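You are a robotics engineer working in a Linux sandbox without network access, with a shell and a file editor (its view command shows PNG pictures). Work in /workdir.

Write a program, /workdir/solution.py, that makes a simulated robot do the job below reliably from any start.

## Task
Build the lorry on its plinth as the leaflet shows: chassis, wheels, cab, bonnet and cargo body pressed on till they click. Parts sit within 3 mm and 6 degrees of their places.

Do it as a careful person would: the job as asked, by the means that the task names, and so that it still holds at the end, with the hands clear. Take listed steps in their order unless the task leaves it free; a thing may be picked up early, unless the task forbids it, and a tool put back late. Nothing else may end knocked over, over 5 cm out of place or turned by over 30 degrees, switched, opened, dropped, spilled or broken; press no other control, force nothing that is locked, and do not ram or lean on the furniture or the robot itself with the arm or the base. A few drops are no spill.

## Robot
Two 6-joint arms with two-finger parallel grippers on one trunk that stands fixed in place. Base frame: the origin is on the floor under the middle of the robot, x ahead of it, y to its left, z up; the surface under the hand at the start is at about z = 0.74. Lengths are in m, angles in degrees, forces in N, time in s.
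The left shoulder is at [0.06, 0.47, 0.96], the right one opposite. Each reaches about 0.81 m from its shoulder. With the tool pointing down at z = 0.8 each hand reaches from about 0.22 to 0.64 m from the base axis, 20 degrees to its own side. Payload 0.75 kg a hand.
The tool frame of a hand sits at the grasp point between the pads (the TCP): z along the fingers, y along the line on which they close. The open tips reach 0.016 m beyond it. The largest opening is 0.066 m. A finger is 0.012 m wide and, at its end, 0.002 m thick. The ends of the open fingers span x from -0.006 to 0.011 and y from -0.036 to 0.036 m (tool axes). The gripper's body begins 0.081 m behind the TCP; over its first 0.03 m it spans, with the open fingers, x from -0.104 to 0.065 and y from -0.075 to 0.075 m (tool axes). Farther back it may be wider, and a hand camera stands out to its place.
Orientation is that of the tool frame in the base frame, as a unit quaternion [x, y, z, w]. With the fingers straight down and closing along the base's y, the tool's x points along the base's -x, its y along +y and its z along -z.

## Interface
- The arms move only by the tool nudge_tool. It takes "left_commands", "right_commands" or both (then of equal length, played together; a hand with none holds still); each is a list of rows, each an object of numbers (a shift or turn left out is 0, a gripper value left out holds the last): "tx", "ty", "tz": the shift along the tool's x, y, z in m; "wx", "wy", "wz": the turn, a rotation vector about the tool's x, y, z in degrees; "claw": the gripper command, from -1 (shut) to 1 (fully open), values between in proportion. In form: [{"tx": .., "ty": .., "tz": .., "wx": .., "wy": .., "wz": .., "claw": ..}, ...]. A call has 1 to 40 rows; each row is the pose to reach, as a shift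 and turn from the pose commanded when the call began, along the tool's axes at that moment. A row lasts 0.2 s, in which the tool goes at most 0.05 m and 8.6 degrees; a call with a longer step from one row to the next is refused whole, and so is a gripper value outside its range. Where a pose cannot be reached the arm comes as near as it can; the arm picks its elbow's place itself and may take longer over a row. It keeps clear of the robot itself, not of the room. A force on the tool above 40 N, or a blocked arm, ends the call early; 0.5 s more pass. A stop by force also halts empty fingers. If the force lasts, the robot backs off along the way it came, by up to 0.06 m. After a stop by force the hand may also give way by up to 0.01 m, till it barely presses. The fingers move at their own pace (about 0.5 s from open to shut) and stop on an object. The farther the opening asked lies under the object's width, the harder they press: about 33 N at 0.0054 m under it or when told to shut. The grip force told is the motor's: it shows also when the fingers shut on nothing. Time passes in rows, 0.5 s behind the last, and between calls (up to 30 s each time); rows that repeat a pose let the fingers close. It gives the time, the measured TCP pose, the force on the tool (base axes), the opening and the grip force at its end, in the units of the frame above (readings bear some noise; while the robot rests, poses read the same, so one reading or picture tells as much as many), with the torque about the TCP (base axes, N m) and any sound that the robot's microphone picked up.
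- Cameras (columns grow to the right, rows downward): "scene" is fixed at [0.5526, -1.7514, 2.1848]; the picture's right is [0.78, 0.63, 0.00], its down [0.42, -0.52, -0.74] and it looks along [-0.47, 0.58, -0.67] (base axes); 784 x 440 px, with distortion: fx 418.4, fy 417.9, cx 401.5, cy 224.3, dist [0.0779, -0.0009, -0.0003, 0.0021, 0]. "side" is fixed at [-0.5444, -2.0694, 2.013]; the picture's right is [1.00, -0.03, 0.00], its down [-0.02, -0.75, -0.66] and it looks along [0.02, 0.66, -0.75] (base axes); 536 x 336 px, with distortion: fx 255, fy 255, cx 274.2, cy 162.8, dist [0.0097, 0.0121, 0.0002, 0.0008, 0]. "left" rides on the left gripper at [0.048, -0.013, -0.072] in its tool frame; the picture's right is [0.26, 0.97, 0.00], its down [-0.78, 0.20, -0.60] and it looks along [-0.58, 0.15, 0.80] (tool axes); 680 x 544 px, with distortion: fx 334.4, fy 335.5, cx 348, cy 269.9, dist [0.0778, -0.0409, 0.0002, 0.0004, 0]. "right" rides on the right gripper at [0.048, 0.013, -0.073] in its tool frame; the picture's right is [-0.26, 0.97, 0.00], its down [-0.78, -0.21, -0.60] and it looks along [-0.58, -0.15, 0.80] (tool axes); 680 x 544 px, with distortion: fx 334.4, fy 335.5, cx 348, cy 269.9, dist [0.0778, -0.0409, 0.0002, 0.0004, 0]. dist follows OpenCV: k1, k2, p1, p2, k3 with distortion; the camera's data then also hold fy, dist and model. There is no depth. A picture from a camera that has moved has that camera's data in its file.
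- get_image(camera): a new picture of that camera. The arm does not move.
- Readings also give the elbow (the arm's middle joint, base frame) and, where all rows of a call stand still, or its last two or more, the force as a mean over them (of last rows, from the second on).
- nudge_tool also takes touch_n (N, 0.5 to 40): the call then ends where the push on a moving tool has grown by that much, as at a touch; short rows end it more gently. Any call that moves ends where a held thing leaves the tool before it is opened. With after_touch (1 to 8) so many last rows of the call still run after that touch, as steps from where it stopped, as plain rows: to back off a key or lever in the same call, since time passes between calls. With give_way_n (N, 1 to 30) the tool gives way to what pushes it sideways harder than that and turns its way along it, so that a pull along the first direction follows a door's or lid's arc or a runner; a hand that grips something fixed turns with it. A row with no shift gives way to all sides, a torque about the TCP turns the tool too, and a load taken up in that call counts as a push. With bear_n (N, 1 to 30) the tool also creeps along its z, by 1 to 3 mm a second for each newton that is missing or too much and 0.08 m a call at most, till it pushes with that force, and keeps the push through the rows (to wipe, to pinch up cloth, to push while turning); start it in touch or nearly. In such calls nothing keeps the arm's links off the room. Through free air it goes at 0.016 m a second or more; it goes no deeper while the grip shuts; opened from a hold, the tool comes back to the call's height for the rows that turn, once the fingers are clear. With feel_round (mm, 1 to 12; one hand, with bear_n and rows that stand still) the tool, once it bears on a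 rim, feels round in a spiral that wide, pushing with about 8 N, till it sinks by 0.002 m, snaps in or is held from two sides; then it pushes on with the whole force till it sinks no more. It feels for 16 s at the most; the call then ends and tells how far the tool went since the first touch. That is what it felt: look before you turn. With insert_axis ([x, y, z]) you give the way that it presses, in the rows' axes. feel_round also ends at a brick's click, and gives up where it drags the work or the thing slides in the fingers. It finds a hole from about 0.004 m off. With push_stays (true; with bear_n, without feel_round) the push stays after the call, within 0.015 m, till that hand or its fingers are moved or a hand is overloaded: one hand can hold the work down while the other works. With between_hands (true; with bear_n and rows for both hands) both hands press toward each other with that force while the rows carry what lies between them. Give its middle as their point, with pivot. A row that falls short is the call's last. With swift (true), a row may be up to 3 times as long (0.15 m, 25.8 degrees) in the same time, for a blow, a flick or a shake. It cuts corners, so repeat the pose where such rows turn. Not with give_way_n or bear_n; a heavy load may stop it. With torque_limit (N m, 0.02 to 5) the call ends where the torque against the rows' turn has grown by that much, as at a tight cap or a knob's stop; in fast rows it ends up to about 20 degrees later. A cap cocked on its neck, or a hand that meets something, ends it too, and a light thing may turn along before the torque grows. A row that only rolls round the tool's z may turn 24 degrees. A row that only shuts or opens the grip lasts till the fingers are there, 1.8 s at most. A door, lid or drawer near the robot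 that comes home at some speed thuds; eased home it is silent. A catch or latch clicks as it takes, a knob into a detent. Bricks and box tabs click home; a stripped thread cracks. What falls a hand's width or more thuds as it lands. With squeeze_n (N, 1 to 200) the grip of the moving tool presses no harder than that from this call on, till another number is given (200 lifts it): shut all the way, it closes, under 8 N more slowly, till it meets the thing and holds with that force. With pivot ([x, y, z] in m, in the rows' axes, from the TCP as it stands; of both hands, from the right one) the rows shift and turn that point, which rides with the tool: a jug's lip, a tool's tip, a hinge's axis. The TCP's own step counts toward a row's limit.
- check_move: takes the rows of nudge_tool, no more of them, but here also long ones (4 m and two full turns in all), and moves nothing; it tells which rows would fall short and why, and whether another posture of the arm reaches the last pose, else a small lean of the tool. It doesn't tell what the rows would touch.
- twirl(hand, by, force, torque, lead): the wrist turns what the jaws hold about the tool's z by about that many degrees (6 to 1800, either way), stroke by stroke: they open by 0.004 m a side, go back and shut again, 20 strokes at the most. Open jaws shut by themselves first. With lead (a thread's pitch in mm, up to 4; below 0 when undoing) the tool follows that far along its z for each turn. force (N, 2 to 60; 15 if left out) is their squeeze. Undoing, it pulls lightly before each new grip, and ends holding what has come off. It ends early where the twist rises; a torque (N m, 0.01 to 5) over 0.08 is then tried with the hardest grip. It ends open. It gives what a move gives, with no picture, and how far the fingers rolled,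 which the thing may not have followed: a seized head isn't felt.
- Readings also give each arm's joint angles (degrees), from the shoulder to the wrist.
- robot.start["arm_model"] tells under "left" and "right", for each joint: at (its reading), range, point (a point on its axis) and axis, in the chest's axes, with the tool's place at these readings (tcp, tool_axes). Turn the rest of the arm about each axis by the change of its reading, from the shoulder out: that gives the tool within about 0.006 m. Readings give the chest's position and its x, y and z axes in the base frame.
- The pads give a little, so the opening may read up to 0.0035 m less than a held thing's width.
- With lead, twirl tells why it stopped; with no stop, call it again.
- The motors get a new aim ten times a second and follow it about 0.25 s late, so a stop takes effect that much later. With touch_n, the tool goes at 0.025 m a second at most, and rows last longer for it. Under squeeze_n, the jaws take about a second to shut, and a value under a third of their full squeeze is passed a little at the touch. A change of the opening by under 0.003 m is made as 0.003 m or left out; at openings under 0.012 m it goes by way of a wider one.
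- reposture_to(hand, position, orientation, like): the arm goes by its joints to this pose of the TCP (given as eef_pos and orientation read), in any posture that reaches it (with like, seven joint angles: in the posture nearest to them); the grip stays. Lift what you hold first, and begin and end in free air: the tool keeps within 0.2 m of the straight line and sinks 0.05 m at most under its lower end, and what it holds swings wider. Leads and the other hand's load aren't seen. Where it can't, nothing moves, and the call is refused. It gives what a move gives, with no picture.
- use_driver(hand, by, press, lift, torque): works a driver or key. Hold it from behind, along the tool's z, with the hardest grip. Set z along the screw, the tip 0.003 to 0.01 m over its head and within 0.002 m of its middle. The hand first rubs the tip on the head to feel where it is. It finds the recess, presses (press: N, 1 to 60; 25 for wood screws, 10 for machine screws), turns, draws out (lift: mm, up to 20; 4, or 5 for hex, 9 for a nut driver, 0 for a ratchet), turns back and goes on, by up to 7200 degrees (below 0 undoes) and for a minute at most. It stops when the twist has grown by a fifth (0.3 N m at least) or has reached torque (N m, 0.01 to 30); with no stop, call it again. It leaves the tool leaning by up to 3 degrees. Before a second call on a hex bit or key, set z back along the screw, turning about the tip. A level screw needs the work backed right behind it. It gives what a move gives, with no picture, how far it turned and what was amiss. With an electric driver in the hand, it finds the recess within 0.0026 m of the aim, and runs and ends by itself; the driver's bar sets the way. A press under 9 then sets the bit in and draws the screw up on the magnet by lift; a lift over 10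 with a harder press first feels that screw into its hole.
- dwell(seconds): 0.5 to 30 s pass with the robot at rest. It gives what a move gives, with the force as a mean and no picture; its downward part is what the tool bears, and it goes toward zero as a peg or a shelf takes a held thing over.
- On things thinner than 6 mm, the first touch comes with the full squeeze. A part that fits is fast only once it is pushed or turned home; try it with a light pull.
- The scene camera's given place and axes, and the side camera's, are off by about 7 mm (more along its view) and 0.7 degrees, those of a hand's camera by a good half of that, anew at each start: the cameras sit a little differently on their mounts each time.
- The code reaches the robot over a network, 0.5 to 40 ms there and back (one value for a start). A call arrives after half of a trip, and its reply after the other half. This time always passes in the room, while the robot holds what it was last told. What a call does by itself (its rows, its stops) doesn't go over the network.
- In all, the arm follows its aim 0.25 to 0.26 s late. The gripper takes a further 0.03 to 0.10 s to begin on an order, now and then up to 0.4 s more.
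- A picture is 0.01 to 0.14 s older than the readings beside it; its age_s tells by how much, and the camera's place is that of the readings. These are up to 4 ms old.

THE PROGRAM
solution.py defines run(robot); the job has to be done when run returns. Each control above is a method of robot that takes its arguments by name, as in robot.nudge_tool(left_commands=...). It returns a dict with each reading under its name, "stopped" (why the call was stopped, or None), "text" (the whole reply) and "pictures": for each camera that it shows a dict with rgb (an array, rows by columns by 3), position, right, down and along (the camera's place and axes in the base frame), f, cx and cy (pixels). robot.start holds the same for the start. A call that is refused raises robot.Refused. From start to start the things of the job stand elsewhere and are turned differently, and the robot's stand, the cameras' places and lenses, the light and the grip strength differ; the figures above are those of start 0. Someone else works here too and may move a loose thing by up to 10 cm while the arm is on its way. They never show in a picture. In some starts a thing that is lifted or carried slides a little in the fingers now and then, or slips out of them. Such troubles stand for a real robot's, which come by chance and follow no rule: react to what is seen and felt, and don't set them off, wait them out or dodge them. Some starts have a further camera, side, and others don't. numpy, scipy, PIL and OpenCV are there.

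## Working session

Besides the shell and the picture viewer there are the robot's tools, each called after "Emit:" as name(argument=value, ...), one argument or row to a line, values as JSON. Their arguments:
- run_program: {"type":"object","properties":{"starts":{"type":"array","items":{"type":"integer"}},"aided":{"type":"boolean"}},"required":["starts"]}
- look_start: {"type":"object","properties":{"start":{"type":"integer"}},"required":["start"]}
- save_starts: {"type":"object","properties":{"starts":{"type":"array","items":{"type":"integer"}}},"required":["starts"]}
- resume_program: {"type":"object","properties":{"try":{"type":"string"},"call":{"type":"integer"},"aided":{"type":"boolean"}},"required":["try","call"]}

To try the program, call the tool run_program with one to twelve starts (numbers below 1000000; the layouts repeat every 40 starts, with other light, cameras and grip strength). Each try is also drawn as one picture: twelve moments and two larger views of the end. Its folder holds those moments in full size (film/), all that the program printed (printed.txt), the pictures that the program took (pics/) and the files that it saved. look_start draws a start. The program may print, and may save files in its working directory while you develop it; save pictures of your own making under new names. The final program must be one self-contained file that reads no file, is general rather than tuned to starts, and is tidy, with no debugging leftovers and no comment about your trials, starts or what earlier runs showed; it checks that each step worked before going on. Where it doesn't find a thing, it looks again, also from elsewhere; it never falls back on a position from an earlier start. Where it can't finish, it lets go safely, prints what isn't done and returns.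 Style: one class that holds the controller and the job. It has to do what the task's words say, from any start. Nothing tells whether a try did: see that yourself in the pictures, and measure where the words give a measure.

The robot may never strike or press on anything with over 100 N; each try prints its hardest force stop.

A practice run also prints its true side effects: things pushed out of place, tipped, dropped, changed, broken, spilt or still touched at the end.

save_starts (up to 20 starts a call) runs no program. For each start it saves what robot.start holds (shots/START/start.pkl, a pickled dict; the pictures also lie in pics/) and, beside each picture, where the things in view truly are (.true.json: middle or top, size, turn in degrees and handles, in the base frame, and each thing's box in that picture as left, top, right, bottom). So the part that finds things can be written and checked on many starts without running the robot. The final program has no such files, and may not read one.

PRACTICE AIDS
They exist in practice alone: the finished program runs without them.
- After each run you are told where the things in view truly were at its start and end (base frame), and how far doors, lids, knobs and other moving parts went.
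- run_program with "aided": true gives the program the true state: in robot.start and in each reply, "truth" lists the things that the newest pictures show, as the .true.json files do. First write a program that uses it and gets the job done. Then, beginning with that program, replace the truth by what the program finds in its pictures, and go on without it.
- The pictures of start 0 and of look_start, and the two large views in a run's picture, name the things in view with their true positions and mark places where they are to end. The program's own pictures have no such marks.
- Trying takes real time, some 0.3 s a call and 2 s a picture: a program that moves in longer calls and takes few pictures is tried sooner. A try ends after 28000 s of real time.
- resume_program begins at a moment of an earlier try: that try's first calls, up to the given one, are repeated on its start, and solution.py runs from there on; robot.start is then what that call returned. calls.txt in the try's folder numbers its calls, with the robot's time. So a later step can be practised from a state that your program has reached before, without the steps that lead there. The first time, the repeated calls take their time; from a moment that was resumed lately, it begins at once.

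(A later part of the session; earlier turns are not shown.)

```bash
cd /workdir && cat src/h_plan.py; cat src/b_parts.py
```

```text
    # ------------------------------------------------------------ choosing grasps

    def grasps(self, kind):
        """All tool poses, in a part's axes, that pinch it and touch it nowhere else."""
        form, rows = self.forms[kind], []
        for point, axis, width, cost in PINCHES[kind]:
            along = X if axis is Z else -Z
            turns = about(axis, np.arange(0, 360, 7.5)) @ np.array([np.cross(axis, along), axis, along]).T
            turns = np.concatenate([turns, turns @ turn(Z, 180)])
            tools, width = pose(np.array(point) / 1000 - turns @ PINCH_POINT, turns), width / 1000
            for opening, back in ((width + 0.002, 0), (width + 0.009, 0), (width + 0.009, 0.012), (width + 0.009, 0.025)):
                points, radii = self.hand_balls(min(opening, FULL_OPENING))
                tools = tools[clearance([(form, np.eye(4))], tools, points - Z * back, radii / 2, 0.001) > 0]
            rows += [(T, width, cost) for T in tools]
        tools, widths, costs = map(np.array, zip(*rows))
        spins = np.arange(0, 360, 15 if kind in ROUND else 180 if kind in REVERSIBLE else 360)
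        return Record(tools=tools, widths=widths, costs=costs, twins=pose(rotation=about(Z, spins)))

    def awkwardness(self, arm, tools, lift):
        """A cost for each of many grasping poses, from the joints' limits, the tool's slant and the table."""
        costs = np.full(tools.shape[:-2], np.inf)
        wrist = tools[..., :3, 3] - tools[..., :3, 2] * HAND - [0.06, 0.47 * arm.side, 0.96]
        above = (tools[..., 2, 2] < 0.2) & (np.linalg.norm(wrist, axis=-1) < UPPER_ARM + FOREARM)
        above[above] = tools[above][:, 2, 3] + (tools[above][:, 2, :3] @ self.hand_corners.T).min(-1) > TABLE
        tools = tools[above]
        q = joints_for(arm.side, np.stack([tools, pose(lift) @ tools, tools @ pose(-Z * HOVER)])) - np.degrees(arm.calibration[:6])
        margins = np.minimum(q - JOINT_LOW, JOINT_HIGH - q).min(0)
        strain = (np.exp(-np.maximum(margins, 0) / [8, 8, 18, 15, 10, 10]) * [1, 1, 2, 1, 1.5, 1]).sum(-1)
        costs[above] = np.where(margins.min(-1) > 0, strain + 2 * (1 + tools[:, 2, 2]), np.inf)
        return costs

    def ratings(self, arm, body, T, lift, play):
        """For each grasp of a part posed at T: its cost, and the like-looking turn of the part that it needs."""
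        grasps, items = body.form.grasps, self.obstacles([body])
        tools = T @ grasps.twins @ grasps.tools[:, None]
        costs, checked = self.awkwardness(arm, tools, lift), np.zeros(tools.shape[:2], bool)
        rows = np.arange(len(costs))
        for _ in range(6):
            twin = costs.argmin(1)
            due = np.isfinite(costs[rows, twin]) & ~checked[rows, twin]
            for width in set(grasps.widths[due]):
                k = np.flatnonzero(due & (grasps.widths == width))
                at = tools[k, twin[k]]
                way = np.stack([at, pose(lift / 3) @ at] + [at @ pose(-Z * back) for back in (0.015, 0.03, HOVER)], 1)
                gaps = self.room(arm, self.joints(arm, way.reshape(-1, 4, 4)), opening_for(width, play), items, 0.006)
                gaps = gaps.reshape(len(k), -1).min(1)
                costs[k, twin[k]] += np.where(gaps > 0, 3 * (1 - gaps / 0.006) ** 2, np.inf)
                checked[k, twin[k]] = True
        costs[~checked] = np.inf
        return Record(costs=costs.min(1), twins=grasps.twins[costs.argmin(1)])

    def grasp(self, body, arm, k, start, end, cost):
        """One of a part's grasps, with the like-looking turns in which the part is taken up and put down."""
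        grasps = body.form.grasps
        return Record(arm=arm, tool=grasps.tools[k], width=grasps.widths[k], start=start, end=end, cost=cost,
                      stop=None, onward=None)

    def best_grasp(self, body, starts, ends):
        """The cheapest grasp of either arm, given both arms' ratings at the start and at the end."""
        totals = np.array([start.costs + end.costs for start, end in zip(starts, ends)])
        totals += body.form.grasps.costs + body.shunned
        a, k = np.unravel_index(totals.argmin(), totals.shape)
        return self.grasp(body, self.arms[a], k, starts[a].twins[k], ends[a].twins[k], totals[a, k])

    def both_ratings(self, body, T, lift, play):
        return [self.ratings(arm, body, T, lift, play) for arm in self.arms]

    def free_spots(self, body):
        """A few level places, well within an arm's reach, with room to set a part down."""
        grid, radius = pixel_grid((0.28, -0.56), (0.6, 0.6), 0.02), body.form.size / 2
        levels = np.array([self.ground(grid + way * radius * 0.8) for way in unit(pixel_grid((-1, -1), (2, 2), 1))])
        points = np.c_[grid, levels[0] + 0.017]
        others = [(other.form, self.where(other)) for other in self.parts if other.found and other is not body]
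        stands = [(self.forms[arm.name + ' stands'], mat.T) for arm, mat in zip(self.arms, self.mats)]
        gaps = clearance(others + stands, pose(points), np.zeros((1, 3)), radius, 0.05)
        inside = np.abs(grid[:, 0] - self.table[1][0, 3]) < 0.17 - radius
        good = (np.ptp(levels, axis=0) == 0) & (levels[0] < TABLE + 0.01) & (gaps > 0.004) & inside
        spots, reaches = [], [np.linalg.norm(grid - [0.06, 0.47 * arm.side], axis=1) for arm in self.arms]
        for stretch in (np.maximum(*reaches) * 3, *np.abs(np.subtract(reaches, 0.4))):
            worth = np.where(good, gaps - 0.25 * stretch, -np.inf)
            for _ in range(3):
                if np.isfinite(worth.max()):
                    spots.append(points[worth.argmax()] - Z * 0.017)
                    worth[np.linalg.norm(grid - spots[-1][:2], axis=1) < 0.06] = -np.inf
        return spots

    def stops(self, body):
        """Poses in which a part can be set down on the table."""
        form, poses = body.form, []
        for R, height in form.rests:
            turns = about(Z, np.arange(0, 360, 360 if body.kind in ROUND and abs(R[2, 2]) > 0.9 else 15)) @ R
            poses += [T for spot in self.free_spots(body) for T in pose(spot + Z * height, turns) @ pose(-centre(form))]
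        if not poses:
            raise RuntimeError('no room on the table')
        return np.array(poses)

    def crowding(self, first, width, seconds, widths):
        """A cost for each of many grasps of a second hand, from how near it comes to a first one on the same part."""
        items, gaps = self.fingers(first, width + 0.003) + [(self.forms['hand'], first)], np.zeros(len(seconds))
        for other in set(widths):
            k = np.flatnonzero((widths == other) & (seconds[:, :3, 2] @ first[:3, 2] < 0.4))
            gaps[k] = clearance(items, seconds[k], *self.hand_balls(other + 0.003), 0.008)
        return np.where(gaps > 0.002, 4 * (1 - gaps / 0.008) ** 2, np.inf)

    def meeting(self, body, giver, first, second):
        """The cost and the giver's pose of the best place in the air where a part passes from one grasp to another."""
        taker, across, items = self.other(giver), inverse(first) @ second, self.obstacles([body])
        tools, costs = giver.offers
        costs = costs + self.awkwardness(taker, tools @ across, 0 * Z)
        costs += 1.5 * (np.abs(tools[:, 1, 3] - self.plinth.T[1, 3]) < 0.1)
        order = np.argsort(costs)[:min(np.isfinite(costs).sum(), 200)]
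        if not len(order):
            return np.inf, None
        tools, load = tools[order], Record(T=inverse(first), form=body.form)
        gaps = [self.room(arm, self.joints(arm, T @ pose(-Z * back)), 0.04, items, 0.025, held)
                for arm, T, held in ((giver, tools, load), (taker, tools @ across, None)) for back in (0, HOVER)]
        costs = np.where(np.min(gaps, 0) > 0.02, costs[order], np.inf)
        return costs.min(), tools[costs.argmin()]

    def relay(self, body, starts, ends):
        """The cheapest way to a part's goal on which it passes from hand to hand, once or twice."""
        grasps = body.form.grasps
        own, twins = grasps.costs + body.shunned, grasps.twins[::1 + 2 * (body.kind in ROUND)]
        firsts, lasts = (np.array([rating.costs + own for rating in both]) for both in (starts, ends))
        ks = np.unique(np.concatenate([shortlist(grasps.tools, costs, 22) for costs in [*firsts, *lasts]]
                                      + [shortlist(grasps.tools, own + 3 * self.random.random(len(own)), 30)]))
        seconds, widths = (twins @ grasps.tools[ks, None]).reshape(-1, 4, 4), np.repeat(grasps.widths[ks], len(twins))
        links = np.array([self.crowding(grasps.tools[k], grasps.widths[k], seconds, widths) for k in ks])
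        links = np.array([links.reshape(len(ks), len(ks), -1) + HANDOVER_COST] * 2)
        firsts, lasts, checked, best = firsts[:, ks], lasts[:, ks], set(), Record(cost=np.inf)
        for _ in range(24):
            passes, chains = links.min(3), []
            for a in (0, 1):
                once = firsts[a, :, None] + passes[a]
                for totals in (once + lasts[1 - a], (once + own[ks])[..., None] + passes[1 - a] + lasts[a]):
                    chains.append((totals.min(), a, np.unravel_index(totals.argmin(), totals.shape)))
            cost, a, chain = min(chains)
            if cost >= best.cost:
                break
            hops = [((a + n) % 2, i, j, links[(a + n) % 2, i, j].argmin())
                    for n, (i, j) in enumerate(zip(chain, chain[1:]))]
            for b, i, j, t in set(hops) - checked:
                extra = self.meeting(body, self.arms[b], grasps.tools[ks[i]], twins[t] @ grasps.tools[ks[j]])[0]
                extra = max(extra - EASY_MEETING, 0)
                links[b, i, j, t] += extra
                cost += extra
                checked.add((b, i, j, t))
            if cost < best.cost:
                best = last = self.grasp(body, self.arms[a], ks[chain[0]], starts[a].twins[ks[chain[0]]], None, cost)
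                for b, _, j, t in hops:
                    last.onward = self.grasp(body, self.arms[1 - b], ks[j], twins[t], ends[1 - b].twins[ks[j]], 0)
                    last = last.onward
        return best

    def plan(self, body, starts, ends):
        """The grasp that takes a part to its goal: directly, by way of the other hand, or by way of the table."""
        grasps, best = body.form.grasps, self.best_grasp(body, starts, ends)
        if best.cost > REGRASP_COST:
            best = min(best, self.relay(body, starts, ends), key=lambda grasp: grasp.cost)
        if best.cost < REGRASP_COST:
            return best
        stops, tools = self.stops(body), grasps.twins[::1 + 2 * (body.kind in ROUND)] @ grasps.tools[:, None]
        at = [np.array([self.awkwardness(arm, stop @ tools, Z * LIFT).min(1) for stop in stops]) + grasps.costs
              for arm in self.arms]
        first, second = (np.min([(a + rating.costs).min(1) for a, rating in zip(at, both)], 0) for both in (starts, ends))
        detour = 40 - 10 * stops[:, 2, 2]
        totals = first + np.minimum(second, detour)
        for k in np.argsort(totals)[:10]:
            if totals[k] + REGRASP_COST / 2 >= best.cost:
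                break
            drops, picks = (self.both_ratings(body, stops[k], Z * LIFT, play) for play in (DROP_PLAY, PICK_PLAY))
            option = self.best_grasp(body, starts, drops)
            option.cost += min(self.best_grasp(body, picks, ends).cost, detour[k]) + REGRASP_COST / 2
            if option.cost < best.cost:
                best, best.stop = option, stops[k]
        return best

    def fingertip_pose(self, arm, point, normal, carried=(), shift=np.eye(4)):
        """The cost and the pose of the best way to put the shut fingertips to a surface that then moves by a shift."""
        corners = TIP_CORNERS @ np.swapaxes(self.pokes, 1, 2)
        weights = np.exp(((corners @ normal).min(1, keepdims=True) - corners @ normal) / 0.0005)
        tools = pose(point - np.einsum('nk,nki->ni', weights, corners) / weights.sum(1)[:, None], self.pokes)
        costs = np.maximum(*[self.awkwardness(arm, T @ tools, Z * LIFT) for T in (np.eye(4), shift)])
        costs += 1.5 * (1 + tools[:, :3, 2] @ normal)
        order = np.argsort(costs)[:min(np.isfinite(costs).sum(), 300)]
        if not len(order):
            return np.inf, None
        tools, costs = tools[order], costs[order]
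        checks = [(pose(normal * 0.004), self.obstacles(), 0.004), (np.eye(4), self.limbs(self.other(arm)), 0.04),
                  (pose(normal * 0.006 + Z * 0.015), self.obstacles(), 0.006),
                  (pose(normal * 0.006 + Z * LIFT), self.obstacles(), 0.006)]
        if carried:
            checks += [(step(gap(np.eye(4), shift) * share), self.obstacles(carried), 0.003) for share in (0.3, 0.6, 1)]
        for T, items, limit in checks:
            gaps = self.room(arm, self.joints(arm, T @ tools), 0.0, items, limit)
            costs += np.where(gaps > 0.3 * limit, 3 * (1 - gaps / limit) ** 2, np.inf)
        return costs.min(), tools[costs.argmin()]


# ---------------------------------------------------------------- the kit (millimetres; x to the lorry's rear, z up)

# Log brightness and two log colour ratios of each paint, and how much light and shade spread them.
PALETTE = dict(
    mat=(4.5, -0.33, -0.02, 0.45, 0.07, 0.08), wood=(5.1, 0.10, -0.31, 0.35, 0.06, 0.08),
    slate=(4.8, -0.04, 0.03, 0.4, 0.06, 0.07), brass=(4.2, 0.21, -1.05, 0.6, 0.12, 0.35),
    steel=(5.1, -0.02, -0.05, 0.6, 0.08, 0.1), black=(4.25, -0.045, 0.0, 0.45, 0.07, 0.08),
    hole=(3.5, -0.08, -0.06, 0.45, 0.15, 0.25), tan=(4.95, 0.16, -0.51, 0.45, 0.07, 0.1),
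    floor=(4.35, 0.21, -0.56, 0.45, 0.07, 0.12), glass=(4.8, -0.2, 0.13, 0.45, 0.07, 0.12),
    red=(4.6, 0.83, -0.5, 0.45, 0.2, 0.16), grey=(5.0, -0.07, 0.02, 0.4, 0.06, 0.07),
    iron=(4.55, -0.08, 0.01, 0.45, 0.07, 0.08), leather=(4.3, 0.37, -0.46, 0.45, 0.1, 0.12),
    olive=(4.35, -0.085, -0.42, 0.45, 0.06, 0.12), blue=(4.5, -0.47, 0.68, 0.5, 0.12, 0.16),
    cream=(5.35, 0.02, -0.14, 0.35, 0.06, 0.08), amber=(4.85, 0.42, -0.73, 0.45, 0.2, 0.28),
    stand=(4.45, 0.16, -0.52, 0.5, 0.08, 0.13), tyre=(3.95, -0.02, -0.01, 0.45, 0.07, 0.08),
    grille=(4.0, -0.05, -0.18, 0.55, 0.14, 0.2), finger=(3.8, 0.0, -0.02, 0.5, 0.07, 0.09))
PAINTS = list(PALETTE)
TONES, SPREADS = np.array(list(PALETTE.values()), np.float32).reshape(-1, 2, 3).transpose(1, 0, 2)


def span(half, middle=0.0):
    return middle - half, middle + half


def peg(at, radius, low, high, paint):
    return [rod('z', at, radius, low, high - 1.5, paint), rod('z', at, radius, high - 1.5, high, paint, radius - 0.8)]


def hole(at, radius, level):
    return rod('z', at, radius, level - 0.02, level + 0.02, 'hole')


def bevelled(a, b, top, bottom=0.01):
    """The outline of a rectangle with its upper and lower corners cut."""
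    return [(a[0] + bottom, b[0]), (a[1] - bottom, b[0]), (a[1], b[0] + bottom), (a[1], b[1] - top),
            (a[1] - top, b[1]), (a[0] + top, b[1]), (a[0], b[1] - top), (a[0], b[0] + bottom)]


def mat_solids(side):
    """A parts mat with its wheel cradles and, on the right, the slotted holders."""
    solids = [prism('z', bevelled(span(165), span(165), 4.7, 4.7), 0, 8, 'mat')]
    for offset in (-1, 1):
        solids += [box(span(21, x), span(1.9, 128.2 * side + 11.7 * offset), (8, 25.4), 'stand') for x in CRADLES]
        solids += [box(span(2.8, x + 5.8 * offset), span(30, -18), (8, 16.7), 'stand') for x in HOLDERS if side < 0]
    return solids


def furniture_solids():
    """From the left mat's middle: the table, the leaflet and the shirt at its back, and the wall at its side."""
    leaflet = prism('y', [(215, 0), (400, 0), (400, 275), (350, 275)], -1100, 325, 'cream')
    return ([box((-205, 450), (-1100, 325), (-30, 0), 'wood')], [leaflet, box((192, 400), (-50, 200), (0, 85), 'cream')],
            [box((-700, 450), (325, 600), (0, 900), 'cream')])


def kit_solids():
    kit = {}
    kit['plinth'] = [box(span(155), span(72), (0, 11.7), 'slate')]
    for x, radius in ((-34.8, 4.7), (40.4, 3.3)):
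        kit['plinth'] += [rod('z', (x, 0), 10.7, 11.7, 16.3, 'brass', 8), rod('z', (x, 0), 7.9, 16.3, 48, 'brass')]
        kit['plinth'] += peg((x, 0), radius, 48, 57, 'steel')
    kit['chassis'] = [box((-138.4, 144), span(19.9), (14.2, 24), 'black'),
                      box((-144, -138.4), span(43.7), (14.8, 22.8), 'black'), hole((-33, 0), 5.2, 24), hole((42, 0), 3.7, 24)]
    for x in (-98.1, 87.4):
        kit['chassis'] += [prism('y', bevelled(span(7, x), span(7, 7.6), 3.5, 3.5), -30.3, 30.3, 'black'),
                           rod('y', (x, 7.6), 3.3, -44.2, 44.2, 'steel')]
    for x, y, radius in ((-130.3, 12, 2.8), (-130.3, -12, 2.8), (-106.2, 0, 3.3), (-82.1, 0, 2.3), (-47.9, 0, 3.3),
                         (-11.9, 0, 2.3), (13.1, 12, 2.8), (13.1, -12, 2.8), (62.1, 0, 3.3), (122.2, 0, 2.3)):
        kit['chassis'].append(rod('z', (x, y), radius, 24, 32, 'black', radius - 0.4))
    kit['wheel'] = [rod('z', (0, 0), 25.9, -6.6, 6.6, 'tyre'), rod('z', (0, 0), 15.2, 9, 9.15, 'tan'), hole((0, 0), 4, -9.1)]
    kit['wheel'] += mirrored([rod('z', (0, 0), 25.9, 6.6, 9.1, 'tyre', 23)], 'z')
    kit['radiator'] = [prism('x', bevelled(span(22), (0, 44.2), 6.1), -6.1, 6.1, 'tan'), rod('z', (0, 0), 2.9, 44, 46.8, 'steel'),
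                       box(span(6.12), span(18), (6.6, 37.3), 'grille')]
    kit['engine'] = [box(span(21.9), span(12.9), (0, 24.1), 'iron'), box((-20.1, 7.8), span(9), (24.1, 30.3), 'red'),
                     rod('z', (15.3, 0), 6, 24.1, 35, 'black')]
    kit['cab'] = [box(span(29.9), span(45.9), (0, 8.8), 'tan'), box((-20.9, 26.6), span(43.1), (1, 8.9), 'floor'),
                  box((-30, -20.9), span(46), (0.1, 43.9), 'tan'), box((26.6, 30), span(46), (0.1, 72), 'tan'),
                  box((-27.7, -23.3), span(42.3), (43, 43.92), 'floor'), box((26.58, 30.02), span(22), (50.1, 64.1), 'black'),
                  hole((-18.8, 0), 3.4, 8.9), hole((17, 0), 2.5, 8.9), rod('z', (-11.8, -20.9), 2.4, 8.9, 18, 'black')]
    kit['cab'] += mirrored([box(span(29), (43.1, 46.05), (0.1, 35.9), 'tan'), box((18.3, 29.9), (38.1, 45.9), (0.1, 71.9), 'tan'),
                            rod('z', (23.6, 40.1), 2.4, 71.9, 79, 'tan'), rod('z', (11.8, 14.8), 2, 8.9, 17.5, 'floor'),
                            rod('z', (11.8, 26.8), 2, 8.9, 17.5, 'floor')])
    kit['bonnet'] = [prism('x', bevelled(span(23.4), (43.7, 50), 6.2), -28.3, 35.3, 'tan')]
    kit['bonnet'] += mirrored([box((-28.3, 35.3), (20.4, 23.4), (0, 43.7), 'tan'), box((-28.2, 35.2), (17, 20.4), (6, 43.7), 'tan'),
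                               rod('x', (40, 27.7), 5.2, -21.9, -15, 'black', 3), rod('x', (40, 27.7), 5, -22.2, -21.9, 'steel')])
    for (x0, z0), (x1, z1) in (((-35, 12.2), (-23, 22.2)), ((-23, 22.2), (19.1, 22.2)), ((19.1, 22.2), (35.2, 7.1))):
        kit['bonnet'] += mirrored([prism('y', [(x0, z0), (x1, z1), (x1, z1 - 2.5), (x0, z0 - 2.5)], 23.4, 52.1, 'black')])
    kit['steering'] = [rod('z', (0, 0), 7.45, 0, 3, 'black'), rod('z', (0, 0), 7.45, 3, 5, 'black', 4.9),
                       rod('z', (0, 0), 4.9, 5, 33.5, 'black'), rod('z', (0, 0), 4, 33.5, 36.1, 'black')]
    rim = rod('y', (9.65, 37), 1.9, 0, 0, 'black')[0]
    kit['steering'] += [(rim @ turn(Z, angle), rim @ turn(Z, angle + 22.5), 'black') for angle in np.arange(0, 360, 22.5)]
    kit['seat'] = [box(span(12), span(12.7), (0, 9.7), 'black'), prism('y', bevelled(span(12), (9.7, 15.5), 2), -13, 13, 'leather'),
                   prism('y', bevelled((5.1, 12), (13, 44), 1.9), -12.2, 12.2, 'leather')]
    kit['windscreen'] = [box(span(2), span(42), (0, 38), 'tan')] + mirrored([box(span(2.02), (1.7, 37.9), (15, 35.1), 'glass')])
    kit['roof'] = [prism('x', [(-46, 0), (46, 0), (46, 8.2), (42.3, 11.6), (15.1, 13.6), (-15.1, 13.6), (-42.3, 11.6), (-46, 8.2)],
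                         -29, 29, 'cream')] + [box((-28.2, -22.2), span(2.9, y), (12.6, 16), 'amber') for y in (-13, 0, 13)]
    kit['tank'] = [box(span(8.6), span(18.9), (0, 10), 'black'), prism('y', bevelled(span(9.9), (9.4, 31), 3.7, 3.7), -28, 28, 'grey')]
    kit['tank'] += mirrored([prism('y', bevelled(span(10.1), (9.2, 31.2), 3.8, 3.8), 15.5, 18.6, 'black')])
    kit['cargo'] = [box(span(60), span(49.9), (12.3, 15.9), 'olive'), box((-60.01, -56.1), span(50.01), (12.3, 48), 'olive'),
                    box(span(48), span(20), (0, 12.3), 'olive')] + peg((20, 0), 3.4, 15.9, 29.2, 'steel')
    kit['cargo'] += mirrored([box(span(59.9), (46.4, 50), (12.3, 40.1), 'olive'), box((49, 51.9), (42.2, 46.4), (15.9, 40), 'olive'),
                              box((56.7, 59.8), (42.2, 46.4), (15.9, 40), 'olive')] + peg((-35, 22), 3.6, 15.9, 26.1, 'olive'))
    kit['drum'] = [rod('z', (0, 0), 13.8, 0.05, 42.6, 'blue'), rod('z', (0, 0), 14.6, 0, 1.4, 'blue')]
    kit['tailgate'] = [box(span(2), span(46), (0, 26), 'olive')] + mirrored([box(span(2.02), (27.9, 38.2), (17.4, 23.4), 'red')])
    return kit


CRADLES, HOLDERS = (-118.1, -28), (98.3, 140.3)
ROUND = ('wheel', 'steering', 'drum')
REVERSIBLE = ('radiator', 'windscreen', 'tank', 'tailgate')
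# The steps that end with a click, each with the places on its part's middle line (x, z) where it can be pressed home.
CLICKS = {0: ((3, 24), (30, 24)), 7: ((0, 8.9), (9, 8.9)), 8: ((3, 50),), 15: ((0, 15.9), (-18, 15.9)),
          **dict.fromkeys((1, 2, 3, 4), ((0, 9.1),))}

# The leaflet's steps: part, its place on the plinth, its turn about x there, and the depth to which it engages.
STEPS = [('chassis', (-1.7, 0, 33.8), 0, 9),
         ('wheel', (-99.8, 41.1, 41.4), -90, 12.2), ('wheel', (85.7, 41.1, 41.4), -90, 12.2),
         ('wheel', (-99.8, -41.1, 41.4), 90, 12.2), ('wheel', (85.7, -41.1, 41.4), 90, 12.2),
         ('radiator', (-132, 0, 57.8), 0, 8), ('engine', (-95.9, 0, 57.8), 0, 8), ('cab', (-30.7, 0, 57.8), 0, 8),
         ('bonnet', (-96.8, 0, 51.8), 0, 50), ('steering', (-42.5, -20.9, 66.7), 0, 9),
         ('seat', (-18.9, -20.8, 66.7), 0, 9), ('seat', (-18.9, 20.8, 66.7), 0, 9), ('windscreen', (-56.2, 0, 91.8), 0, 10),
         ('roof', (-30.2, 0, 129.8), 0, 7), ('tank', (11.4, 0, 57.8), 0, 8), ('cargo', (85.4, 0, 57.8), 0, 8),
         ('drum', (50.4, 22, 73.7), 0, 10), ('drum', (50.4, -22, 73.7), 0, 10), ('wheel', (105.4, 0, 82.8), 0, 13),
         ('tailgate', (139.7, 0, 73.7), 0, 24)]
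CARRIERS = [-1] + [0] * 8 + [7] * 5 + [0] * 2 + [15] * 4
ON_RIGHT_MAT = (3, 4, 12, 13, 15, 16, 17, 18, 19)
FINDING_ORDER = (1, 2, 3, 4, 12, 19, 0, 7, 8, 15, 13, 18, 16, 17, 14, 6, 5, 10, 11, 9)
# The steps whose parts come in a cradle or holder: the place on the mat and the turn about x.
STANDS = {1: ((-118.1, 128.2, 34), -90), 2: ((-28, 128.2, 34), -90), 3: ((-118.1, -128.2, 34), 90),
          4: ((-28, -128.2, 34), 90), 12: ((140.3, -18, 8), 0), 19: ((98.3, -18, 8), 0)}

# Where each part can be pinched: the point between the fingertips, the closing axis, the width and a cost.
PINCHES = dict(
    chassis=[((x, 0, 18), Y, 39.8, abs(x + 4) / 20) for x in (-24, -4, 16)],
    wheel=[((0, 0, 0), Y, 51.8, 0), ((0, 0, 2), Y, 51.8, 0.5), ((0, 17, 0), Z, 18.2, 3)],
    radiator=[((0, 0, 30), X, 12.2, 0), ((0, 0, 28), Y, 44, 0.3), ((0, 0, 12), X, 12.2, 1), ((0, 0, 12), Y, 44, 1.3)],
    engine=[((0, 0, 15), Y, 25.8, 0), ((0, 0, 15), X, 43.8, 0.3)],
    cab=[((0, 0, 35), X, 60, 0), ((-25.5, 0, 34), X, 9.1, 0.6), ((28.3, 0, 62), X, 3.4, 1.5)]
    + [((0, y, 34), X, 60, 2) for y in (-32, 32)] + [((x, y, 29), Y, 3, 1.5) for x in (-2, 8) for y in (-44.5, 44.5)]
    + [((x, y, 18), Z, 35.9, 2.5) for x in (-11, -3) for y in (-45, 45)],
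    bonnet=[((4, 0, 35), Y, 46.8, 0)] + [((x, 0, 46.8), Z, 6.3, 3) for x in (-21, 28)],
    steering=[((0, 0, 35.5), Y, 23.2, 0), ((0, 0, 20), Y, 9.8, 1), ((0, 0, 12), Y, 9.8, 1.5)],
    seat=[((7.5, 0, 38), Y, 24.4, 0), ((5.5, 0, 39), Y, 24.4, 0.4), ((0, 0, 9), Y, 26, 0.5),
          ((8.5, 0, 33), X, 6.9, 0.5), ((0, 0, 7), X, 24, 0.5)],
    windscreen=[((0, y, 29), X, 4, abs(y) / 40) for y in (-24, 0, 24)]
    + [((x, y, 19), Z, 38, 1) for x in (-2.3, 2.3) for y in (-16, 16)],
    roof=[((0, y, 6.5), X, 58, abs(y) / 30) for y in (-20, 0, 20)],
    tank=[((x, 0, 21), Y, 56, abs(x) / 10) for x in (-3, 0, 3)] + [((0, 0, 21), X, 19.8, 0)],
    cargo=[((-58, y, 37), X, 3.9, 0.2 + abs(y) / 40) for y in (-20, 0, 20)] + [((0, 0, 5), Y, 40, 2)]
    + [((x, y, 29), Y, 3.6, abs(x) / 40) for x in (-25, 0, 25) for y in (-48.2, 48.2)],
    drum=[((0, 0, 30), Y, 28, 0), ((0, 0, 21), Y, 28, 0.3), ((0, 0, 11), Y, 28, 1), ((0, 6, 21.3), Z, 42.6, 2)],
    tailgate=[((0, y, 19), X, 4, abs(y) / 40) for y in (-20, 0, 20)]
    + [((x, y, 13), Z, 26, 1) for x in (-2.3, 2.3) for y in (-18, 18)])
```

```bash
cd /workdir && cat dev/harness.py dev/t_job.py dev/mk.sh dev/snap.py; cat src/c_see.py
```

```text
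import pickle, time, traceback
np.set_printoptions(precision=1, suppress=True, linewidth=200)
LIMIT = 7
SUBSETS = {}
KNOWN = {0: [0.338, 0.436, 0.99, 0.289, -0.012, 1.015], 1: [0.318, 0.361, 1.042, 0.399, -0.593, 0.937], 2: [0.353, 0.457, 0.99, 0.287, 0.037, 0.95], 3: [0.296, 0.422, 1.044, 0.287, 0.032, 0.95], 4: [0.394, 0.38, 1.005, 0.287, -0.046, 1.061], 5: [0.332, 0.351, 1.034, 0.286, 0.044, 0.95], 6: [0.334, 0.299, 1.028, 0.354, -0.01, 0.984], 7: [0.36, 0.453, 1.079, 0.409, -0.558, 0.938], 8: [0.32, 0.417, 1.03, 0.403, -0.581, 0.94], 9: [0.319, 0.448, 1.01, 0.286, 0.045, 0.95], 10: [0.321, 0.36, 1.007, 0.289, 0.017, 0.951], 11: [0.359, 0.295, 1.022, 0.353, 0.004, 0.98], 12: [0.413, 0.41, 0.996, 0.406, -0.571, 0.941], 13: [0.381, 0.439, 1.038, 0.402, -0.585, 0.938], 14: [0.348, 0.454, 1.045, 0.401, -0.587, 0.937], 15: [0.458, 0.386, 0.984, 0.353, -0.032, 1.03], 16: [0.423, 0.389, 0.981, 0.396, -0.604, 0.987], 17: [0.381, 0.377, 1.025, 0.29, 0.007, 1.007], 18: [0.35, 0.328, 0.981, 0.29, -0.006, 1.003], 19: [0.35, 0.416, 1.077, 0.29, 0.005, 1.04], 20: [0.378, 0.359, 0.998, 0.29, -0.006, 1.056], 21: [0.348, 0.363, 1.007, 0.29, -0.016, 1.019], 22: [0.355, 0.449, 0.997, 0.287, 0.032, 0.95], 23: [0.371, 0.443, 0.976, 0.399, -0.594, 0.938], 24: [0.345, 0.346, 0.999, 0.396, -0.605, 0.975], 25: [0.371, 0.443, 0.989, 0.29, 0.001, 0.999], 26: [0.393, 0.433, 1.038, 0.399, -0.592, 0.938], 27: [0.442, 0.385, 1.049, 0.29, 0.008, 1.037], 28: [0.396, 0.432, 1.023, 0.287, 0.035, 0.95], 29: [0.307, 0.331, 1.072, 0.289, 0.006, 0.951], 30: [0.358, 0.421, 1.019, 0.4, -0.592, 0.94], 31: [0.348, 0.471, 1.045, 0.289, 0.018, 0.95], 32: [0.368, 0.32, 1.018, 0.35, -0.056, 1.02], 33: [0.364, 0.316, 0.976, 0.399, -0.595, 0.981], 34: [0.334, 0.332, 1.02, 0.288, -0.028, 1.022], 35: [0.296, 0.345, 1.077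, 0.394, -0.606, 0.942], 36: [0.444, 0.358, 1.024, 0.391, -0.616, 0.959], 37: [0.26, 0.4, 0.982, 0.41, -0.561, 0.962], 38: [0.401, 0.403, 1.036, 0.353, -0.028, 0.99], 39: [0.342, 0.346, 0.988, 0.29, 0.006, 1.049]}
class Logged:
    def __init__(s, robot, log): s.robot, s.log, s.start, s.Refused, s.n, s.t, s.calls, s.pictures, s.truth, s.last = robot, log, robot.start, robot.Refused, 0, 0, [], {}, {}, []
    def __getattr__(s, name):
        def call(**k):
            r = getattr(s.robot, name)(**k); s.n += 1
            if r.get('truth'): s.last = r['truth'] if isinstance(r['truth'], list) else next((v for v in r['truth'].values() if isinstance(v, list)), [])
            if name == 'get_image':
                s.pictures[k['camera']] = r['pictures'][k['camera']]
                if 'heard' in r['text']: s.log('  #%d image %s' % (s.n, r['text']))
                return r
            s.t = r.get('time', s.t)
            hands = [h for h in ('left', 'right') if h + '_commands' in k or k.get('hand') == h]
            s.calls.append((s.n, name, k, {a: b for a, b in r.items() if a not in ('pictures', 'truth')}))
            if name == 'dwell' and 'heard' not in r['text']: return r
            if name == 'nudge_tool' and max(len(k.get(h + '_commands', [])) for h in hands) == 1 and 'heard' not in r['text'] and not r['stopped']: return r
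            extra = [l for l in r['text'].splitlines() if not l.startswith(('time', 'left', 'right', 'chest'))]
            s.log('  #%d %s %s %s' % (s.n, name[:6], ' '.join('%s n%d %s F%s w%.1f g%.0f' % (h[0], len(k.get(h + '_commands', [])),
                  np.array([k[h + '_commands'][-1][a] * 1e3 for a in ('tx', 'ty', 'tz')]) if h + '_commands' in k else '', np.array(r[h + '_force']), r[h + '_gripper_width'] * 1e3, r[h + '_grip_force']) for h in hands),
                  {a: b for a, b in k.items() if a not in ('left_commands', 'right_commands', 'position', 'orientation', 'like', 'hand')} or '') + ' | '.join(extra))
            return r
        return call
class Dev(LorryBuilder):
    def __init__(s, robot):
        s.file = open('log.txt', 'w'); s.k = 0; s.tag = 'survey'; s.store = open('views.pkl', 'wb'); s.servo = open('servo.pkl', 'wb')
        super().__init__(Logged(robot, s.write))
    def skips(s, index):
        p = np.r_[s.robot.start['left_eef_pos'], s.robot.start['right_eef_pos']]; k = min(KNOWN, key=lambda k: np.abs(p - KNOWN[k]).max())
        return index not in SUBSETS.get(k, range(20))
    def write(s, text): s.file.write(text + '\n'); s.file.flush()
    def note(s, text, v=None):
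        s.write('%5.0f %s: %s %s' % (s.robot.t, s.tag, text, '' if v is None else '%s %s' % (v[:3] * 1e3, np.degrees(v[3:]))))
        if text.startswith(('before', 'crept', 'result')) and s.robot.last:
            out = []
            for b in (s.parts[int(s.tag.split()[0])], s.plinth):
                c = [x for x in s.robot.last if 'centre' in x and b.kind[:4].replace('tank', 'fuel') in x['name'].replace('cab roof', 'roof').replace('cab', 'cab ')]
                if c:
                    x = min(c, key=lambda x: np.linalg.norm(x['centre'] - s.middle(b))); out.append(((s.middle(b) - x['centre']) * 1e3, x.get('tilt')))
            if len(out) == 2: s.write('        truth: est-true rel. plinth %s tilt %s (plinth %s)' % (out[0][0] - out[1][0], out[0][1], out[1][0]))
    def setback(s, e):
        s.setbacks = getattr(s, 'setbacks', 0) + 1
        s.note('SETBACK %r' % e); s.write(''.join(traceback.format_tb(e.__traceback__)[-4:]) if type(e) is not RuntimeError else '    at ' + '>'.join(f.name for f in traceback.extract_tb(e.__traceback__)))
        if s.setbacks >= LIMIT: raise SystemError('too many setbacks')
    def judge(s, body, fits, margin):
        super().judge(body, fits, margin)
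        s.note('judge %s found %s sure %s at %s up %s | ' % (body.kind, body.found, body.sure, s.middle(body) * 1e3, np.round(body.T[2, :3] * 10)) + ' '.join('%.0f(c%.0f s%.2f n%d)' % (f.rating, f.colours, f.score, f.seen) for f in fits))
    def shove(s, slab, goal):
        s.note('shove ' + slab.kind, gap(slab.T, goal)); super().shove(slab, goal); s.note('shoved', gap(goal, slab.T))
    def snapshot(s):
        return dict(bodies=[(b.kind, b.T.copy(), b.found, None if b.parent is None else getattr(b.parent, 'name', None) or [x is b.parent for x in s.bodies].index(True)) for b in s.bodies],
                    cal=[a.calibration.copy() for a in s.arms], reply={k: v for k, v in s.reply.items() if k != 'pictures'}, cov=np.float32(s.covariance.diagonal()))
    def trace(s, left, aside, load, keenness, stuck): s.traced.append((left * 1e3, np.linalg.norm(aside) * 1e3, load, keenness, stuck, *aside * 1e3))
    def creep(s, *a):
        s.traced = []
        try: super().creep(*a)
        finally:
            t = np.array(s.traced); pickle.dump((s.tag, s.robot.n, t), s.servo); s.servo.flush(); e = max(1, len(t) // 14)
            s.write('  creep e%.0f n%d (left/aside/press) ' % (a[-1] * 1e3, len(t)) + ' '.join('%.1f/%.1f/%.0f' % tuple(r[:3]) for r in t[::-1][::e][::-1]))
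    def search(s, body, views):
        score, T = body.score, body.T; super().search(body, views); s.note('search %s from %.2f' % (body.kind, score), gap(T, body.T))
    def look(s, arms):
        views = super().look(arms)
        for view in views:
            s.k += 1; view.k = s.k; pic = dict(s.robot.pictures[view.arm.name]); pic['rgb'] = s.robot.n
            pickle.dump((view.arm.name, pic, s.snapshot(), s.tag), s.store); s.store.flush()
        return views
    def observe(s, arms, *a, **k):
        tools, held, plinth = [s.tool(arm) for arm in arms], arms[0].held, s.plinth.T; T = held and held.T
        views = super().observe(arms, *a, **k)
        for view in views:
            items, owners = s.scene(view); im = np.ascontiguousarray((255 * np.clip(view.rgb / 255, 0, 1) ** 0.75).astype(np.uint8)[..., ::-1])
            e = outline(view, items, [i for i, o in enumerate(owners) if o is not None], 4.0)
            for (u, v), i in zip(e.uv, e.item): im[int(v + .5), int(u + .5)] = (0, 255, 255) if owners[i] is held else (255, 0, 255)
            cv2.putText(im, '%d %s' % (view.k, s.tag), (5, 535), 0, 0.7, (0, 255, 0), 2); cv2.imwrite('ov%03d.jpg' % view.k, im, [1, 85])
        mm = np.array([1e3] * 3 + [57.3] * 3)
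        s.write('  look %s tool %s plinth %s ' % ([v.k for v in views], gap(tools[0], s.tool(arms[0]))[:3] * 1e3, (gap(plinth, s.plinth.T) * mm)[[0, 1, 5]])
                + ('hand %s ' % (gap(T @ inverse(T), held.T @ inverse(T)) * mm) if held else '') + ' '.join('%s:%.2f/%d' % (b.kind[:4], b.score, b.seen) for b in s.bodies if b.found and b.seen > 40 and (not b.fitted or b.score < 0.45)))
        return views
    def finish(s):
        pickle.dump(s.robot.calls, open('calls.pkl', 'wb'))
def run(robot):
    b = Dev(robot)
    try:
        b.build()
    except Exception:
        b.write(traceback.format_exc()); print(traceback.format_exc()[-300:])
    b.finish()
#!/bin/sh
# builds solution.py = src + harness + given test
cat /workdir/dev/harness.py "$1" > /tmp/t2.py && python3 /workdir/dev/build.py /tmp/t2.py && python3 -m py_compile /workdir/solution.py
"""offline: load a logged view (vNNN.pkl) with the state that the program had before it"""
from replay import *
_B={}
def load(folder,k):
    f=open(f'/workdir/runs/{folder}/views.pkl','rb')
    for _ in range(k): name,pic,snap,tag=pickle.load(f)
    files=sorted((p for p in glob.glob(f'/workdir/runs/{folder}/pics/*.png') if '/000_' not in p),key=lambda p:int(os.path.basename(p).split('_')[0]))
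    pic['rgb']=cv2.imread(files[k-1])[...,::-1].copy()
    class R:
        start=snap['reply']
        def dwell(s,seconds): return s.start
        def get_image(s,camera): return {'pictures':{camera:pic}}
    if 'b' not in _B: _B['b']=LorryBuilder(R())
    b=_B['b']; b.robot=R(); b.read(R.start); b.bodies=[]; b.covariance=np.eye(48)
    for a in b.arms: a.held=None
    for kind,T,found,parent in snap['bodies']:
        x=b.add_body(kind); x.T,x.found=T.copy(),found; parent=2 if parent=='plinth' else parent; x.fitted=isinstance(parent,int); x.sure=found
        x.parent=None if parent is None else b.bodies[parent] if isinstance(parent,int) else getattr(b,parent)
        if parent in('left','right'): x.parent.held=x
    b.mats,b.plinth,b.parts=b.bodies[:2],b.bodies[2] if len(b.bodies)>2 else None,b.bodies[3:]
    c=snap['cov']; c=c if len(c)==len(b.covariance) else np.insert(c,[18]*6+[36]*6,1e-6); b.covariance=np.float64(c); b.covariance=np.diag(b.covariance) if b.covariance.ndim==1 else b.covariance
    for a,c in zip(b.arms,snap['cal']): a.calibration=np.r_[c,np.zeros(24-len(c))]
    for _,T in b.furniture: T[:2,3]=b.mats[0].T[:2,3]
    arm=getattr(b,name)
    return b,arm,b.look([arm])[0],tag


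# ---------------------------------------------------------------- pictures

def tones(rgb):
    """Log brightness and two log colour ratios."""
    return np.log(np.asarray(rgb, np.float32) + 8) @ np.float32([[1 / 3, 1, -0.5], [1 / 3, -1, -0.5], [1 / 3, 0, 1]])


def develop(picture):
    """A picture freed of lens distortion, with its gradients and tones."""
    K = np.array([[picture['f'], 0, picture['cx']], [0, picture['fy'], picture['cy']], [0, 0, 1.0]])
    size = picture['rgb'].shape[1::-1]
    maps = cv2.initUndistortRectifyMap(K, np.array(picture['dist'], float), None, K, size, cv2.CV_32FC1)
    rgb = cv2.remap(picture['rgb'].astype(np.float32), *maps, cv2.INTER_CUBIC, borderMode=cv2.BORDER_REPLICATE)
    rgb = cv2.GaussianBlur(np.maximum(rgb, 0), (0, 0), 0.6)
    opponent = rgb @ np.float32([[1 / 3, 1.2, -0.5], [1 / 3, -1.2, -0.5], [1 / 3, 0, 1]])
    inside = (maps[0] > 3) & (maps[0] < size[0] - 4) & (maps[1] > 3) & (maps[1] < size[1] - 4)
    return Record(rgb=rgb, tones=tones(rgb), focal=K.diagonal()[:2], centre=K[:2, 2], size=size, usable=inside,
                  dx=cv2.Sobel(opponent, -1, 1, 0, scale=1 / 8), dy=cv2.Sobel(opponent, -1, 0, 1, scale=1 / 8),
                  cast=np.zeros(3, np.float32))


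def pixels(view, points):
    """Where points given in the camera's axes show."""
    return points[..., :2] / np.maximum(points[..., 2:], 1e-4) * view.focal + view.centre


def sight(view, uv):
    return unit(np.concatenate([(uv - view.centre) / view.focal, np.ones(uv.shape[:-1] + (1,))], -1))


def pixel_grid(low, high, pitch):
    return np.stack(np.meshgrid(*[np.arange(a, b, pitch, float) for a, b in zip(low, high)]), -1).reshape(-1, 2)


def usable(view, uv):
    u, v = np.clip(np.rint(uv[..., 0]), 0, view.size[0] - 1), np.clip(np.rint(uv[..., 1]), 0, view.size[1] - 1)
    return view.usable[v.astype(int), u.astype(int)]


def sample(image, uv):
    grid = uv.reshape(len(uv), -1, 2).astype(np.float32)
    return cv2.remap(image, grid, None, cv2.INTER_LINEAR, borderMode=cv2.BORDER_REPLICATE).reshape(uv.shape[:-1] + (-1,))


def outline(view, items, chosen, pitch=4.0):
    """Points on the visible edges of the chosen items, all posed in the camera's axes, and the paints beside them."""
    found = []
    for index in chosen:
        form, T = items[index]
        eye = form.points + T[:3, 3] @ T[:3, :3]
        facing = (form.faces @ eye[..., None])[..., 0] < 0
        sharp = (form.faces[:, 0] * form.faces[:, 1]).sum(1) < 0.88
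        k = np.flatnonzero((facing[:, 0] != facing[:, 1]) | facing[:, 0] & sharp)
        points = apply(T, form.points[k])
        uv = pixels(view, points)
        along = pixels(view, points + form.tangents[k] @ T[:3, :3].T * form.lengths[k, None]) - uv
        keep = (points[:, 2] > 0.02) & usable(view, uv) & (form.lottery[k] * pitch < np.linalg.norm(along, axis=1))
        found.append((np.full(keep.sum(), index), k[keep], points[keep], uv[keep], unit(along[keep, ::-1] * [1, -1])))
    item, k, points, uv, normal = map(np.concatenate, zip(*found))
    hit = cast(items, np.zeros(3), sight(view, np.concatenate([uv, uv - 1.4 * normal, uv + 1.4 * normal])))
    t, paint, facet = hit.t.reshape(3, -1), hit.paint.reshape(3, -1)[1:], hit.normal.reshape(3, -1, 3)[1:]
    distance = np.linalg.norm(points, axis=1)
    differs = (paint[0] != paint[1]) | ((facet[0] * facet[1]).sum(1) < 0.85) | (np.abs(t[1] - t[2]) > 0.008)
    own = hit.item.reshape(3, -1)[1:] == item
    keep = (t[0] > distance - 0.0004) & differs & own.any(0) & ~((t[1:] < distance - 0.004) & (~own | (t[1:] < distance - 0.03))).any(0)
    return Record(item=item[keep], index=k[keep], points=points[keep], uv=uv[keep], normal=normal[keep],
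                  paint=paint.T[keep], own=own.T[keep])


def likeness(view, seen, paint):
    """How well tones seen fit a paint, from 0 to 1; paint -1 stands for anything."""
    error = (seen - view.cast - TONES[paint]) / SPREADS[paint]
    return np.where(paint < 0, 0.5, (1 + (error * error).sum(-1) / 6) ** -3)


def edge_candidates(view, edges, reach):
    """For each edge point the best few picture edges along its normal: their offsets and merits."""
    offsets = np.arange(-reach - 1, reach + 1.1)
    normal, tangent = edges.normal[:, None], edges.normal[:, None, ::-1] * [1, -1]
    line = edges.uv[:, None] + offsets[:, None] * normal
    dx, dy = (sum(sample(g, line + s * tangent) for s in (-1.3, 0, 1.3)) / 3 for g in (view.dx, view.dy))
    across = np.linalg.norm(dx * normal[..., :1] + dy * normal[..., 1:], axis=2)
    along = np.linalg.norm(dx * tangent[..., :1] + dy * tangent[..., 1:], axis=2)
    before, here, after = across[:, :-2], across[:, 1:-1], across[:, 2:]
    where = offsets[1:-1] + 0.5 * (before - after) / np.minimum(before - 2 * here + after, -1e-6)
    line = line[:, 1:-1]
    merit = (here > before) * (here >= after) * usable(view, line) * here ** 2 / (here ** 2 + 5 + 12 * along[:, 1:-1] ** 2)
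    for side in (0, 1):
        seen = sample(view.tones, line + (4 * side - 2) * normal)
        merit = merit * (0.15 + 0.85 * likeness(view, seen, edges.paint[:, side, None]))
    best = np.argsort(-merit, axis=1)[:, :2 + reach // 4]
    return np.clip(np.take_along_axis(where, best, 1), -99, 99), np.take_along_axis(merit, best, 1)


def edge_rates(view, edges):
    """How far each edge point moves along its normal, in pixels, for a small motion in the camera's axes."""
    n, p = edges.normal * view.focal, edges.points
    pull = np.c_[n, -(n * p[:, :2]).sum(1) / p[:, 2]] / p[:, 2:]
    return np.c_[pull, np.cross(p, pull)]


def assign(offsets, merits, expected, blur):
    """Soft choice among the candidates: the offset to aim at and the trust in it."""
    weights = merits * np.exp(-0.5 * ((offsets - expected[:, None]) / np.reshape(blur, (-1, 1))) ** 2)
    total = weights.sum(1)
    return (weights * offsets).sum(1) / (total + 1e-12), total / (total + 0.08)


def plausibility(view, paint, strictness=1.0):
    """The log likelihood of a paint at every other pixel."""
    error = (view.tones[::2, ::2].reshape(-1, 3) - view.cast - TONES[paint]) / SPREADS[paint] * np.float32([1, strictness, strictness])
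    return -3 * np.log1p((error * error).sum(-1) / 6)


def evidence(view, form):
    """For a shape's paints, maps of how much better they explain the picture than the known backdrop does."""
    maps = np.zeros((len(PAINTS),) + view.usable[::2, ::2].shape, np.float32)
    for paint in set(form.paints):
        maps[paint] = (np.clip(plausibility(view, paint) - view.backdrop, -3, 2) * view.open).reshape(maps.shape[1:])
    return maps * view.usable[::2, ::2]


def support(view, maps, camera, form, middles, turns, count=None):
    """The evidence, in pixels, that a shape has its middle at each of many points with the given turns."""
    eyes = np.einsum('hi,hij->hj', camera[:3, 3] - middles, turns)
    aspect = (eyes @ DIRECTIONS.T).argmax(1)
    points = form.aspects.points[aspect, :count] @ np.float32(np.swapaxes(turns, 1, 2) @ camera[:3, :3])
    points += np.float32(apply(inverse(camera), middles))[:, None]
    u, v = (np.clip(points[..., k] / np.maximum(points[..., 2], 0.01) * np.float32(view.focal[k] / 2) + np.float32(view.centre[k] / 2 + 0.5),
                    0, maps.shape[2 - k] - 1).astype(int) for k in (0, 1))
    return maps[form.aspects.paints[aspect, :count], v, u].mean(1) * form.aspects.areas[aspect] * view.focal.prod() / (eyes ** 2).sum(1)


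def coverage(view, maps, form, T):
    """The evidence, in pixels, for a shape posed in the camera's axes."""
    uv = pixels(view, apply(T, np.vstack(form.corners))) / 2
    low, high = (np.clip(corner, 0, maps.shape[:0:-1]).astype(int) for corner in (uv.min(0), uv.max(0) + 1))
    pitch = 1 + int(max(high - low) / 100)
    grid = pixel_grid(low, high, pitch).astype(int)
    paint = cast([(form, T)], np.zeros(3), sight(view, 2 * grid)).paint
    return 4 * pitch ** 2 * maps[paint, grid[:, 1], grid[:, 0]][paint >= 0].sum()


def distinct(kind, size, middles, turns, count):
    """The indices of the first few poses that differ clearly from those before them."""
    axes = turns[:, :, 2] if kind in ROUND else turns.reshape(-1, 9) / np.sqrt(2)
    kept, left = [], np.arange(len(middles))
    while len(left) and len(kept) < count:
        kept.append(left[0])
        apart = np.linalg.norm(axes[left] - axes[left[0]], axis=1)
        if kind in REVERSIBLE:
            apart = np.minimum(apart, np.linalg.norm(axes[left] - axes[left[0]] * np.tile([-1, -1, 1], 3), axis=1))
        left = left[(apart > 0.6) | (np.linalg.norm(middles[left] - middles[left[0]], axis=1) > 0.015 + 0.15 * size)]
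    return kept
```

```bash
cd /workdir && for s in 3 0 2 11 13 27; do echo "== $s"; grep -E "SETBACK|: tow|: found|push back|again|heard: (pop|thud)" runs/027_start$s/log.txt | grep -v judge | cut -c1-170; done
```

```text
== 3
  912 7 cab: tow left 0.3 [26.  10.7  0.2] [0.  0.  1.6]
  963 7 cab: found [-1.6  3.7 -0.2] [-0.  -0.  -1.1]
 1764 15 cargo: SETBACK RuntimeError('the cargo is not where it was') 
== 0
 1082 7 cab: tow left 0.5 [-121.2   -4.5    0.1] [0.  0.  2.1]
 1152 7 cab: found [ 7.4  3.2 -0.1] [ 0.  -0.  -0.6]
 2223 16 drum: SETBACK RuntimeError('the drum is not seated') 
 2657 end: push back left [[-1.5, -1.6, -1.0], [inf, inf, inf]] [113.6  -0.8   0. ] [-0.  -0.  -1.6]
 2728 end: found [ 1.7  5.9 -0. ] [-0.  -0.   0.6]
== 2
  878 7 cab: tow left 0.4 [-25.7  21.3   0.1] [-0.1  0.   2.2]
  939 7 cab: found [ 0.2  0.8 -0.1] [ 0.1 -0.  -2. ]
  #974 nudge_ l n9 [-56.8   0.7  47.9] F[-1.1  1.9 15.5] w24.8 g32 heard: pop
 1426 10 seat: SETBACK RuntimeError('the seat sits badly in the fingers') 
 2297 17 drum: SETBACK RuntimeError('the drum sits badly in the fingers') 
 2645 end: push back left [[-1.2, -0.1, 1.0], [-0.6, 0.4, 1.4]] [26.3 -3.3  0. ] [0.  0.  0.6]
 2703 end: found [ 1.2  1.8 -0. ] [-0.   0.  -0.2]
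== 11
  267 1 wheel: tow left 1.3 [-76.4  -2.8  -0.1] [-0.  -0.   2.1]
  327 1 wheel: found [3.6 1.7 0.1] [ 0.   0.  -0.9]
  759 4 wheel: SETBACK RuntimeError('the wheel is not where it was') 
 1080 4 wheel: SETBACK RuntimeError('the wheel is not seated') 
  #723 nudge_ r n5 [ 24.6  -0.9 -11.9] F[-2.3 -1.4  0.2] w51.9 g33 heard: pop
 1211 4 wheel: again 0 
 1380 7 cab: tow left 0.6 [-59.2  14.7   0.2] [-0.  0. -2.]
 1437 7 cab: found [-1.8 -1.  -0.3] [ 0.  -0.   0.8]
  #1327 nudge_ r n1 [-0.7 -0.3 -0.6] F[0.5 8.  2.3] w25.0 g32 heard: pop
 2006 10 seat: again 0 
 2054 10 seat: again 8 
 2086 10 seat: again 7 
 2091 10 seat: SETBACK RuntimeError('no way to press') 
 2091 10 seat: again 4 
 2166 10 seat: again 3 
 2231 10 seat: again 2 
 2305 10 seat: again 1 
  #1639 nudge_ l n10 [-12.5   7.2 -33.8] F[ 0.9 -0.7 -1.4] w0.0 g26 heard: pop
 2547 11 seat: again 0 
 2593 11 seat: again 8 
 2750 13 roof: SETBACK RuntimeError('no way to grasp the roof') 
 3010 15 cargo: SETBACK RuntimeError('the cargo is not where it was') 
 3288 16 drum: SETBACK RuntimeError('the drum is not where it was') 
 3526 17 drum: SETBACK RuntimeError('the drum is not where it was') 
== 13
  224 1 wheel: SETBACK RuntimeError('stopped in row 20 (left hand): the held thing left the tool; the commanded pose is now the measured one') 
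  #120 nudge_ l n2 [  5.4  -0.3 -12.5] F[ 0.  -0.7 -2.2] w0.0 g22 head pan, tilt: [6.2, 51.4] | heard: thud
  419 1 wheel: SETBACK RuntimeError('the wheel is nowhere to be seen') 
  632 1 wheel: SETBACK RuntimeError('the wheel is nowhere to be seen') 
  854 1 wheel: SETBACK RuntimeError('the wheel is nowhere to be seen') 
 1035 1 wheel: SETBACK RuntimeError('the wheel is nowhere to be seen') 
 1237 1 wheel: SETBACK RuntimeError('the wheel is nowhere to be seen') 
 1398 1 wheel: SETBACK RuntimeError('the wheel is nowhere to be seen') 
== 27
  #57 nudge_ l n14 [ -3.  190.  -25.2] F[ 1.  -1.9  0.7] w0.0 g22 heard: thud | stopped in row 7 (left hand): the held thing left the tool; the commanded pose is now the 
  152 0 chassis: SETBACK RuntimeError('stopped in row 7 (left hand): the held thing left the tool; the commanded pose is now the measured one') 
  340 0 chassis: SETBACK RuntimeError('the chassis is not seated') 
  482 0 chassis: SETBACK RuntimeError('the chassis is not seated') 
  524 0 chassis: SETBACK RuntimeError('the plinth is not where it was') 
  543 0 chassis: SETBACK RuntimeError('no place to put the chassis') 
  543 0 chassis: SETBACK RuntimeError('no place to put the chassis') 
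  543 0 chassis: SETBACK RuntimeError('no place to put the chassis') 
```

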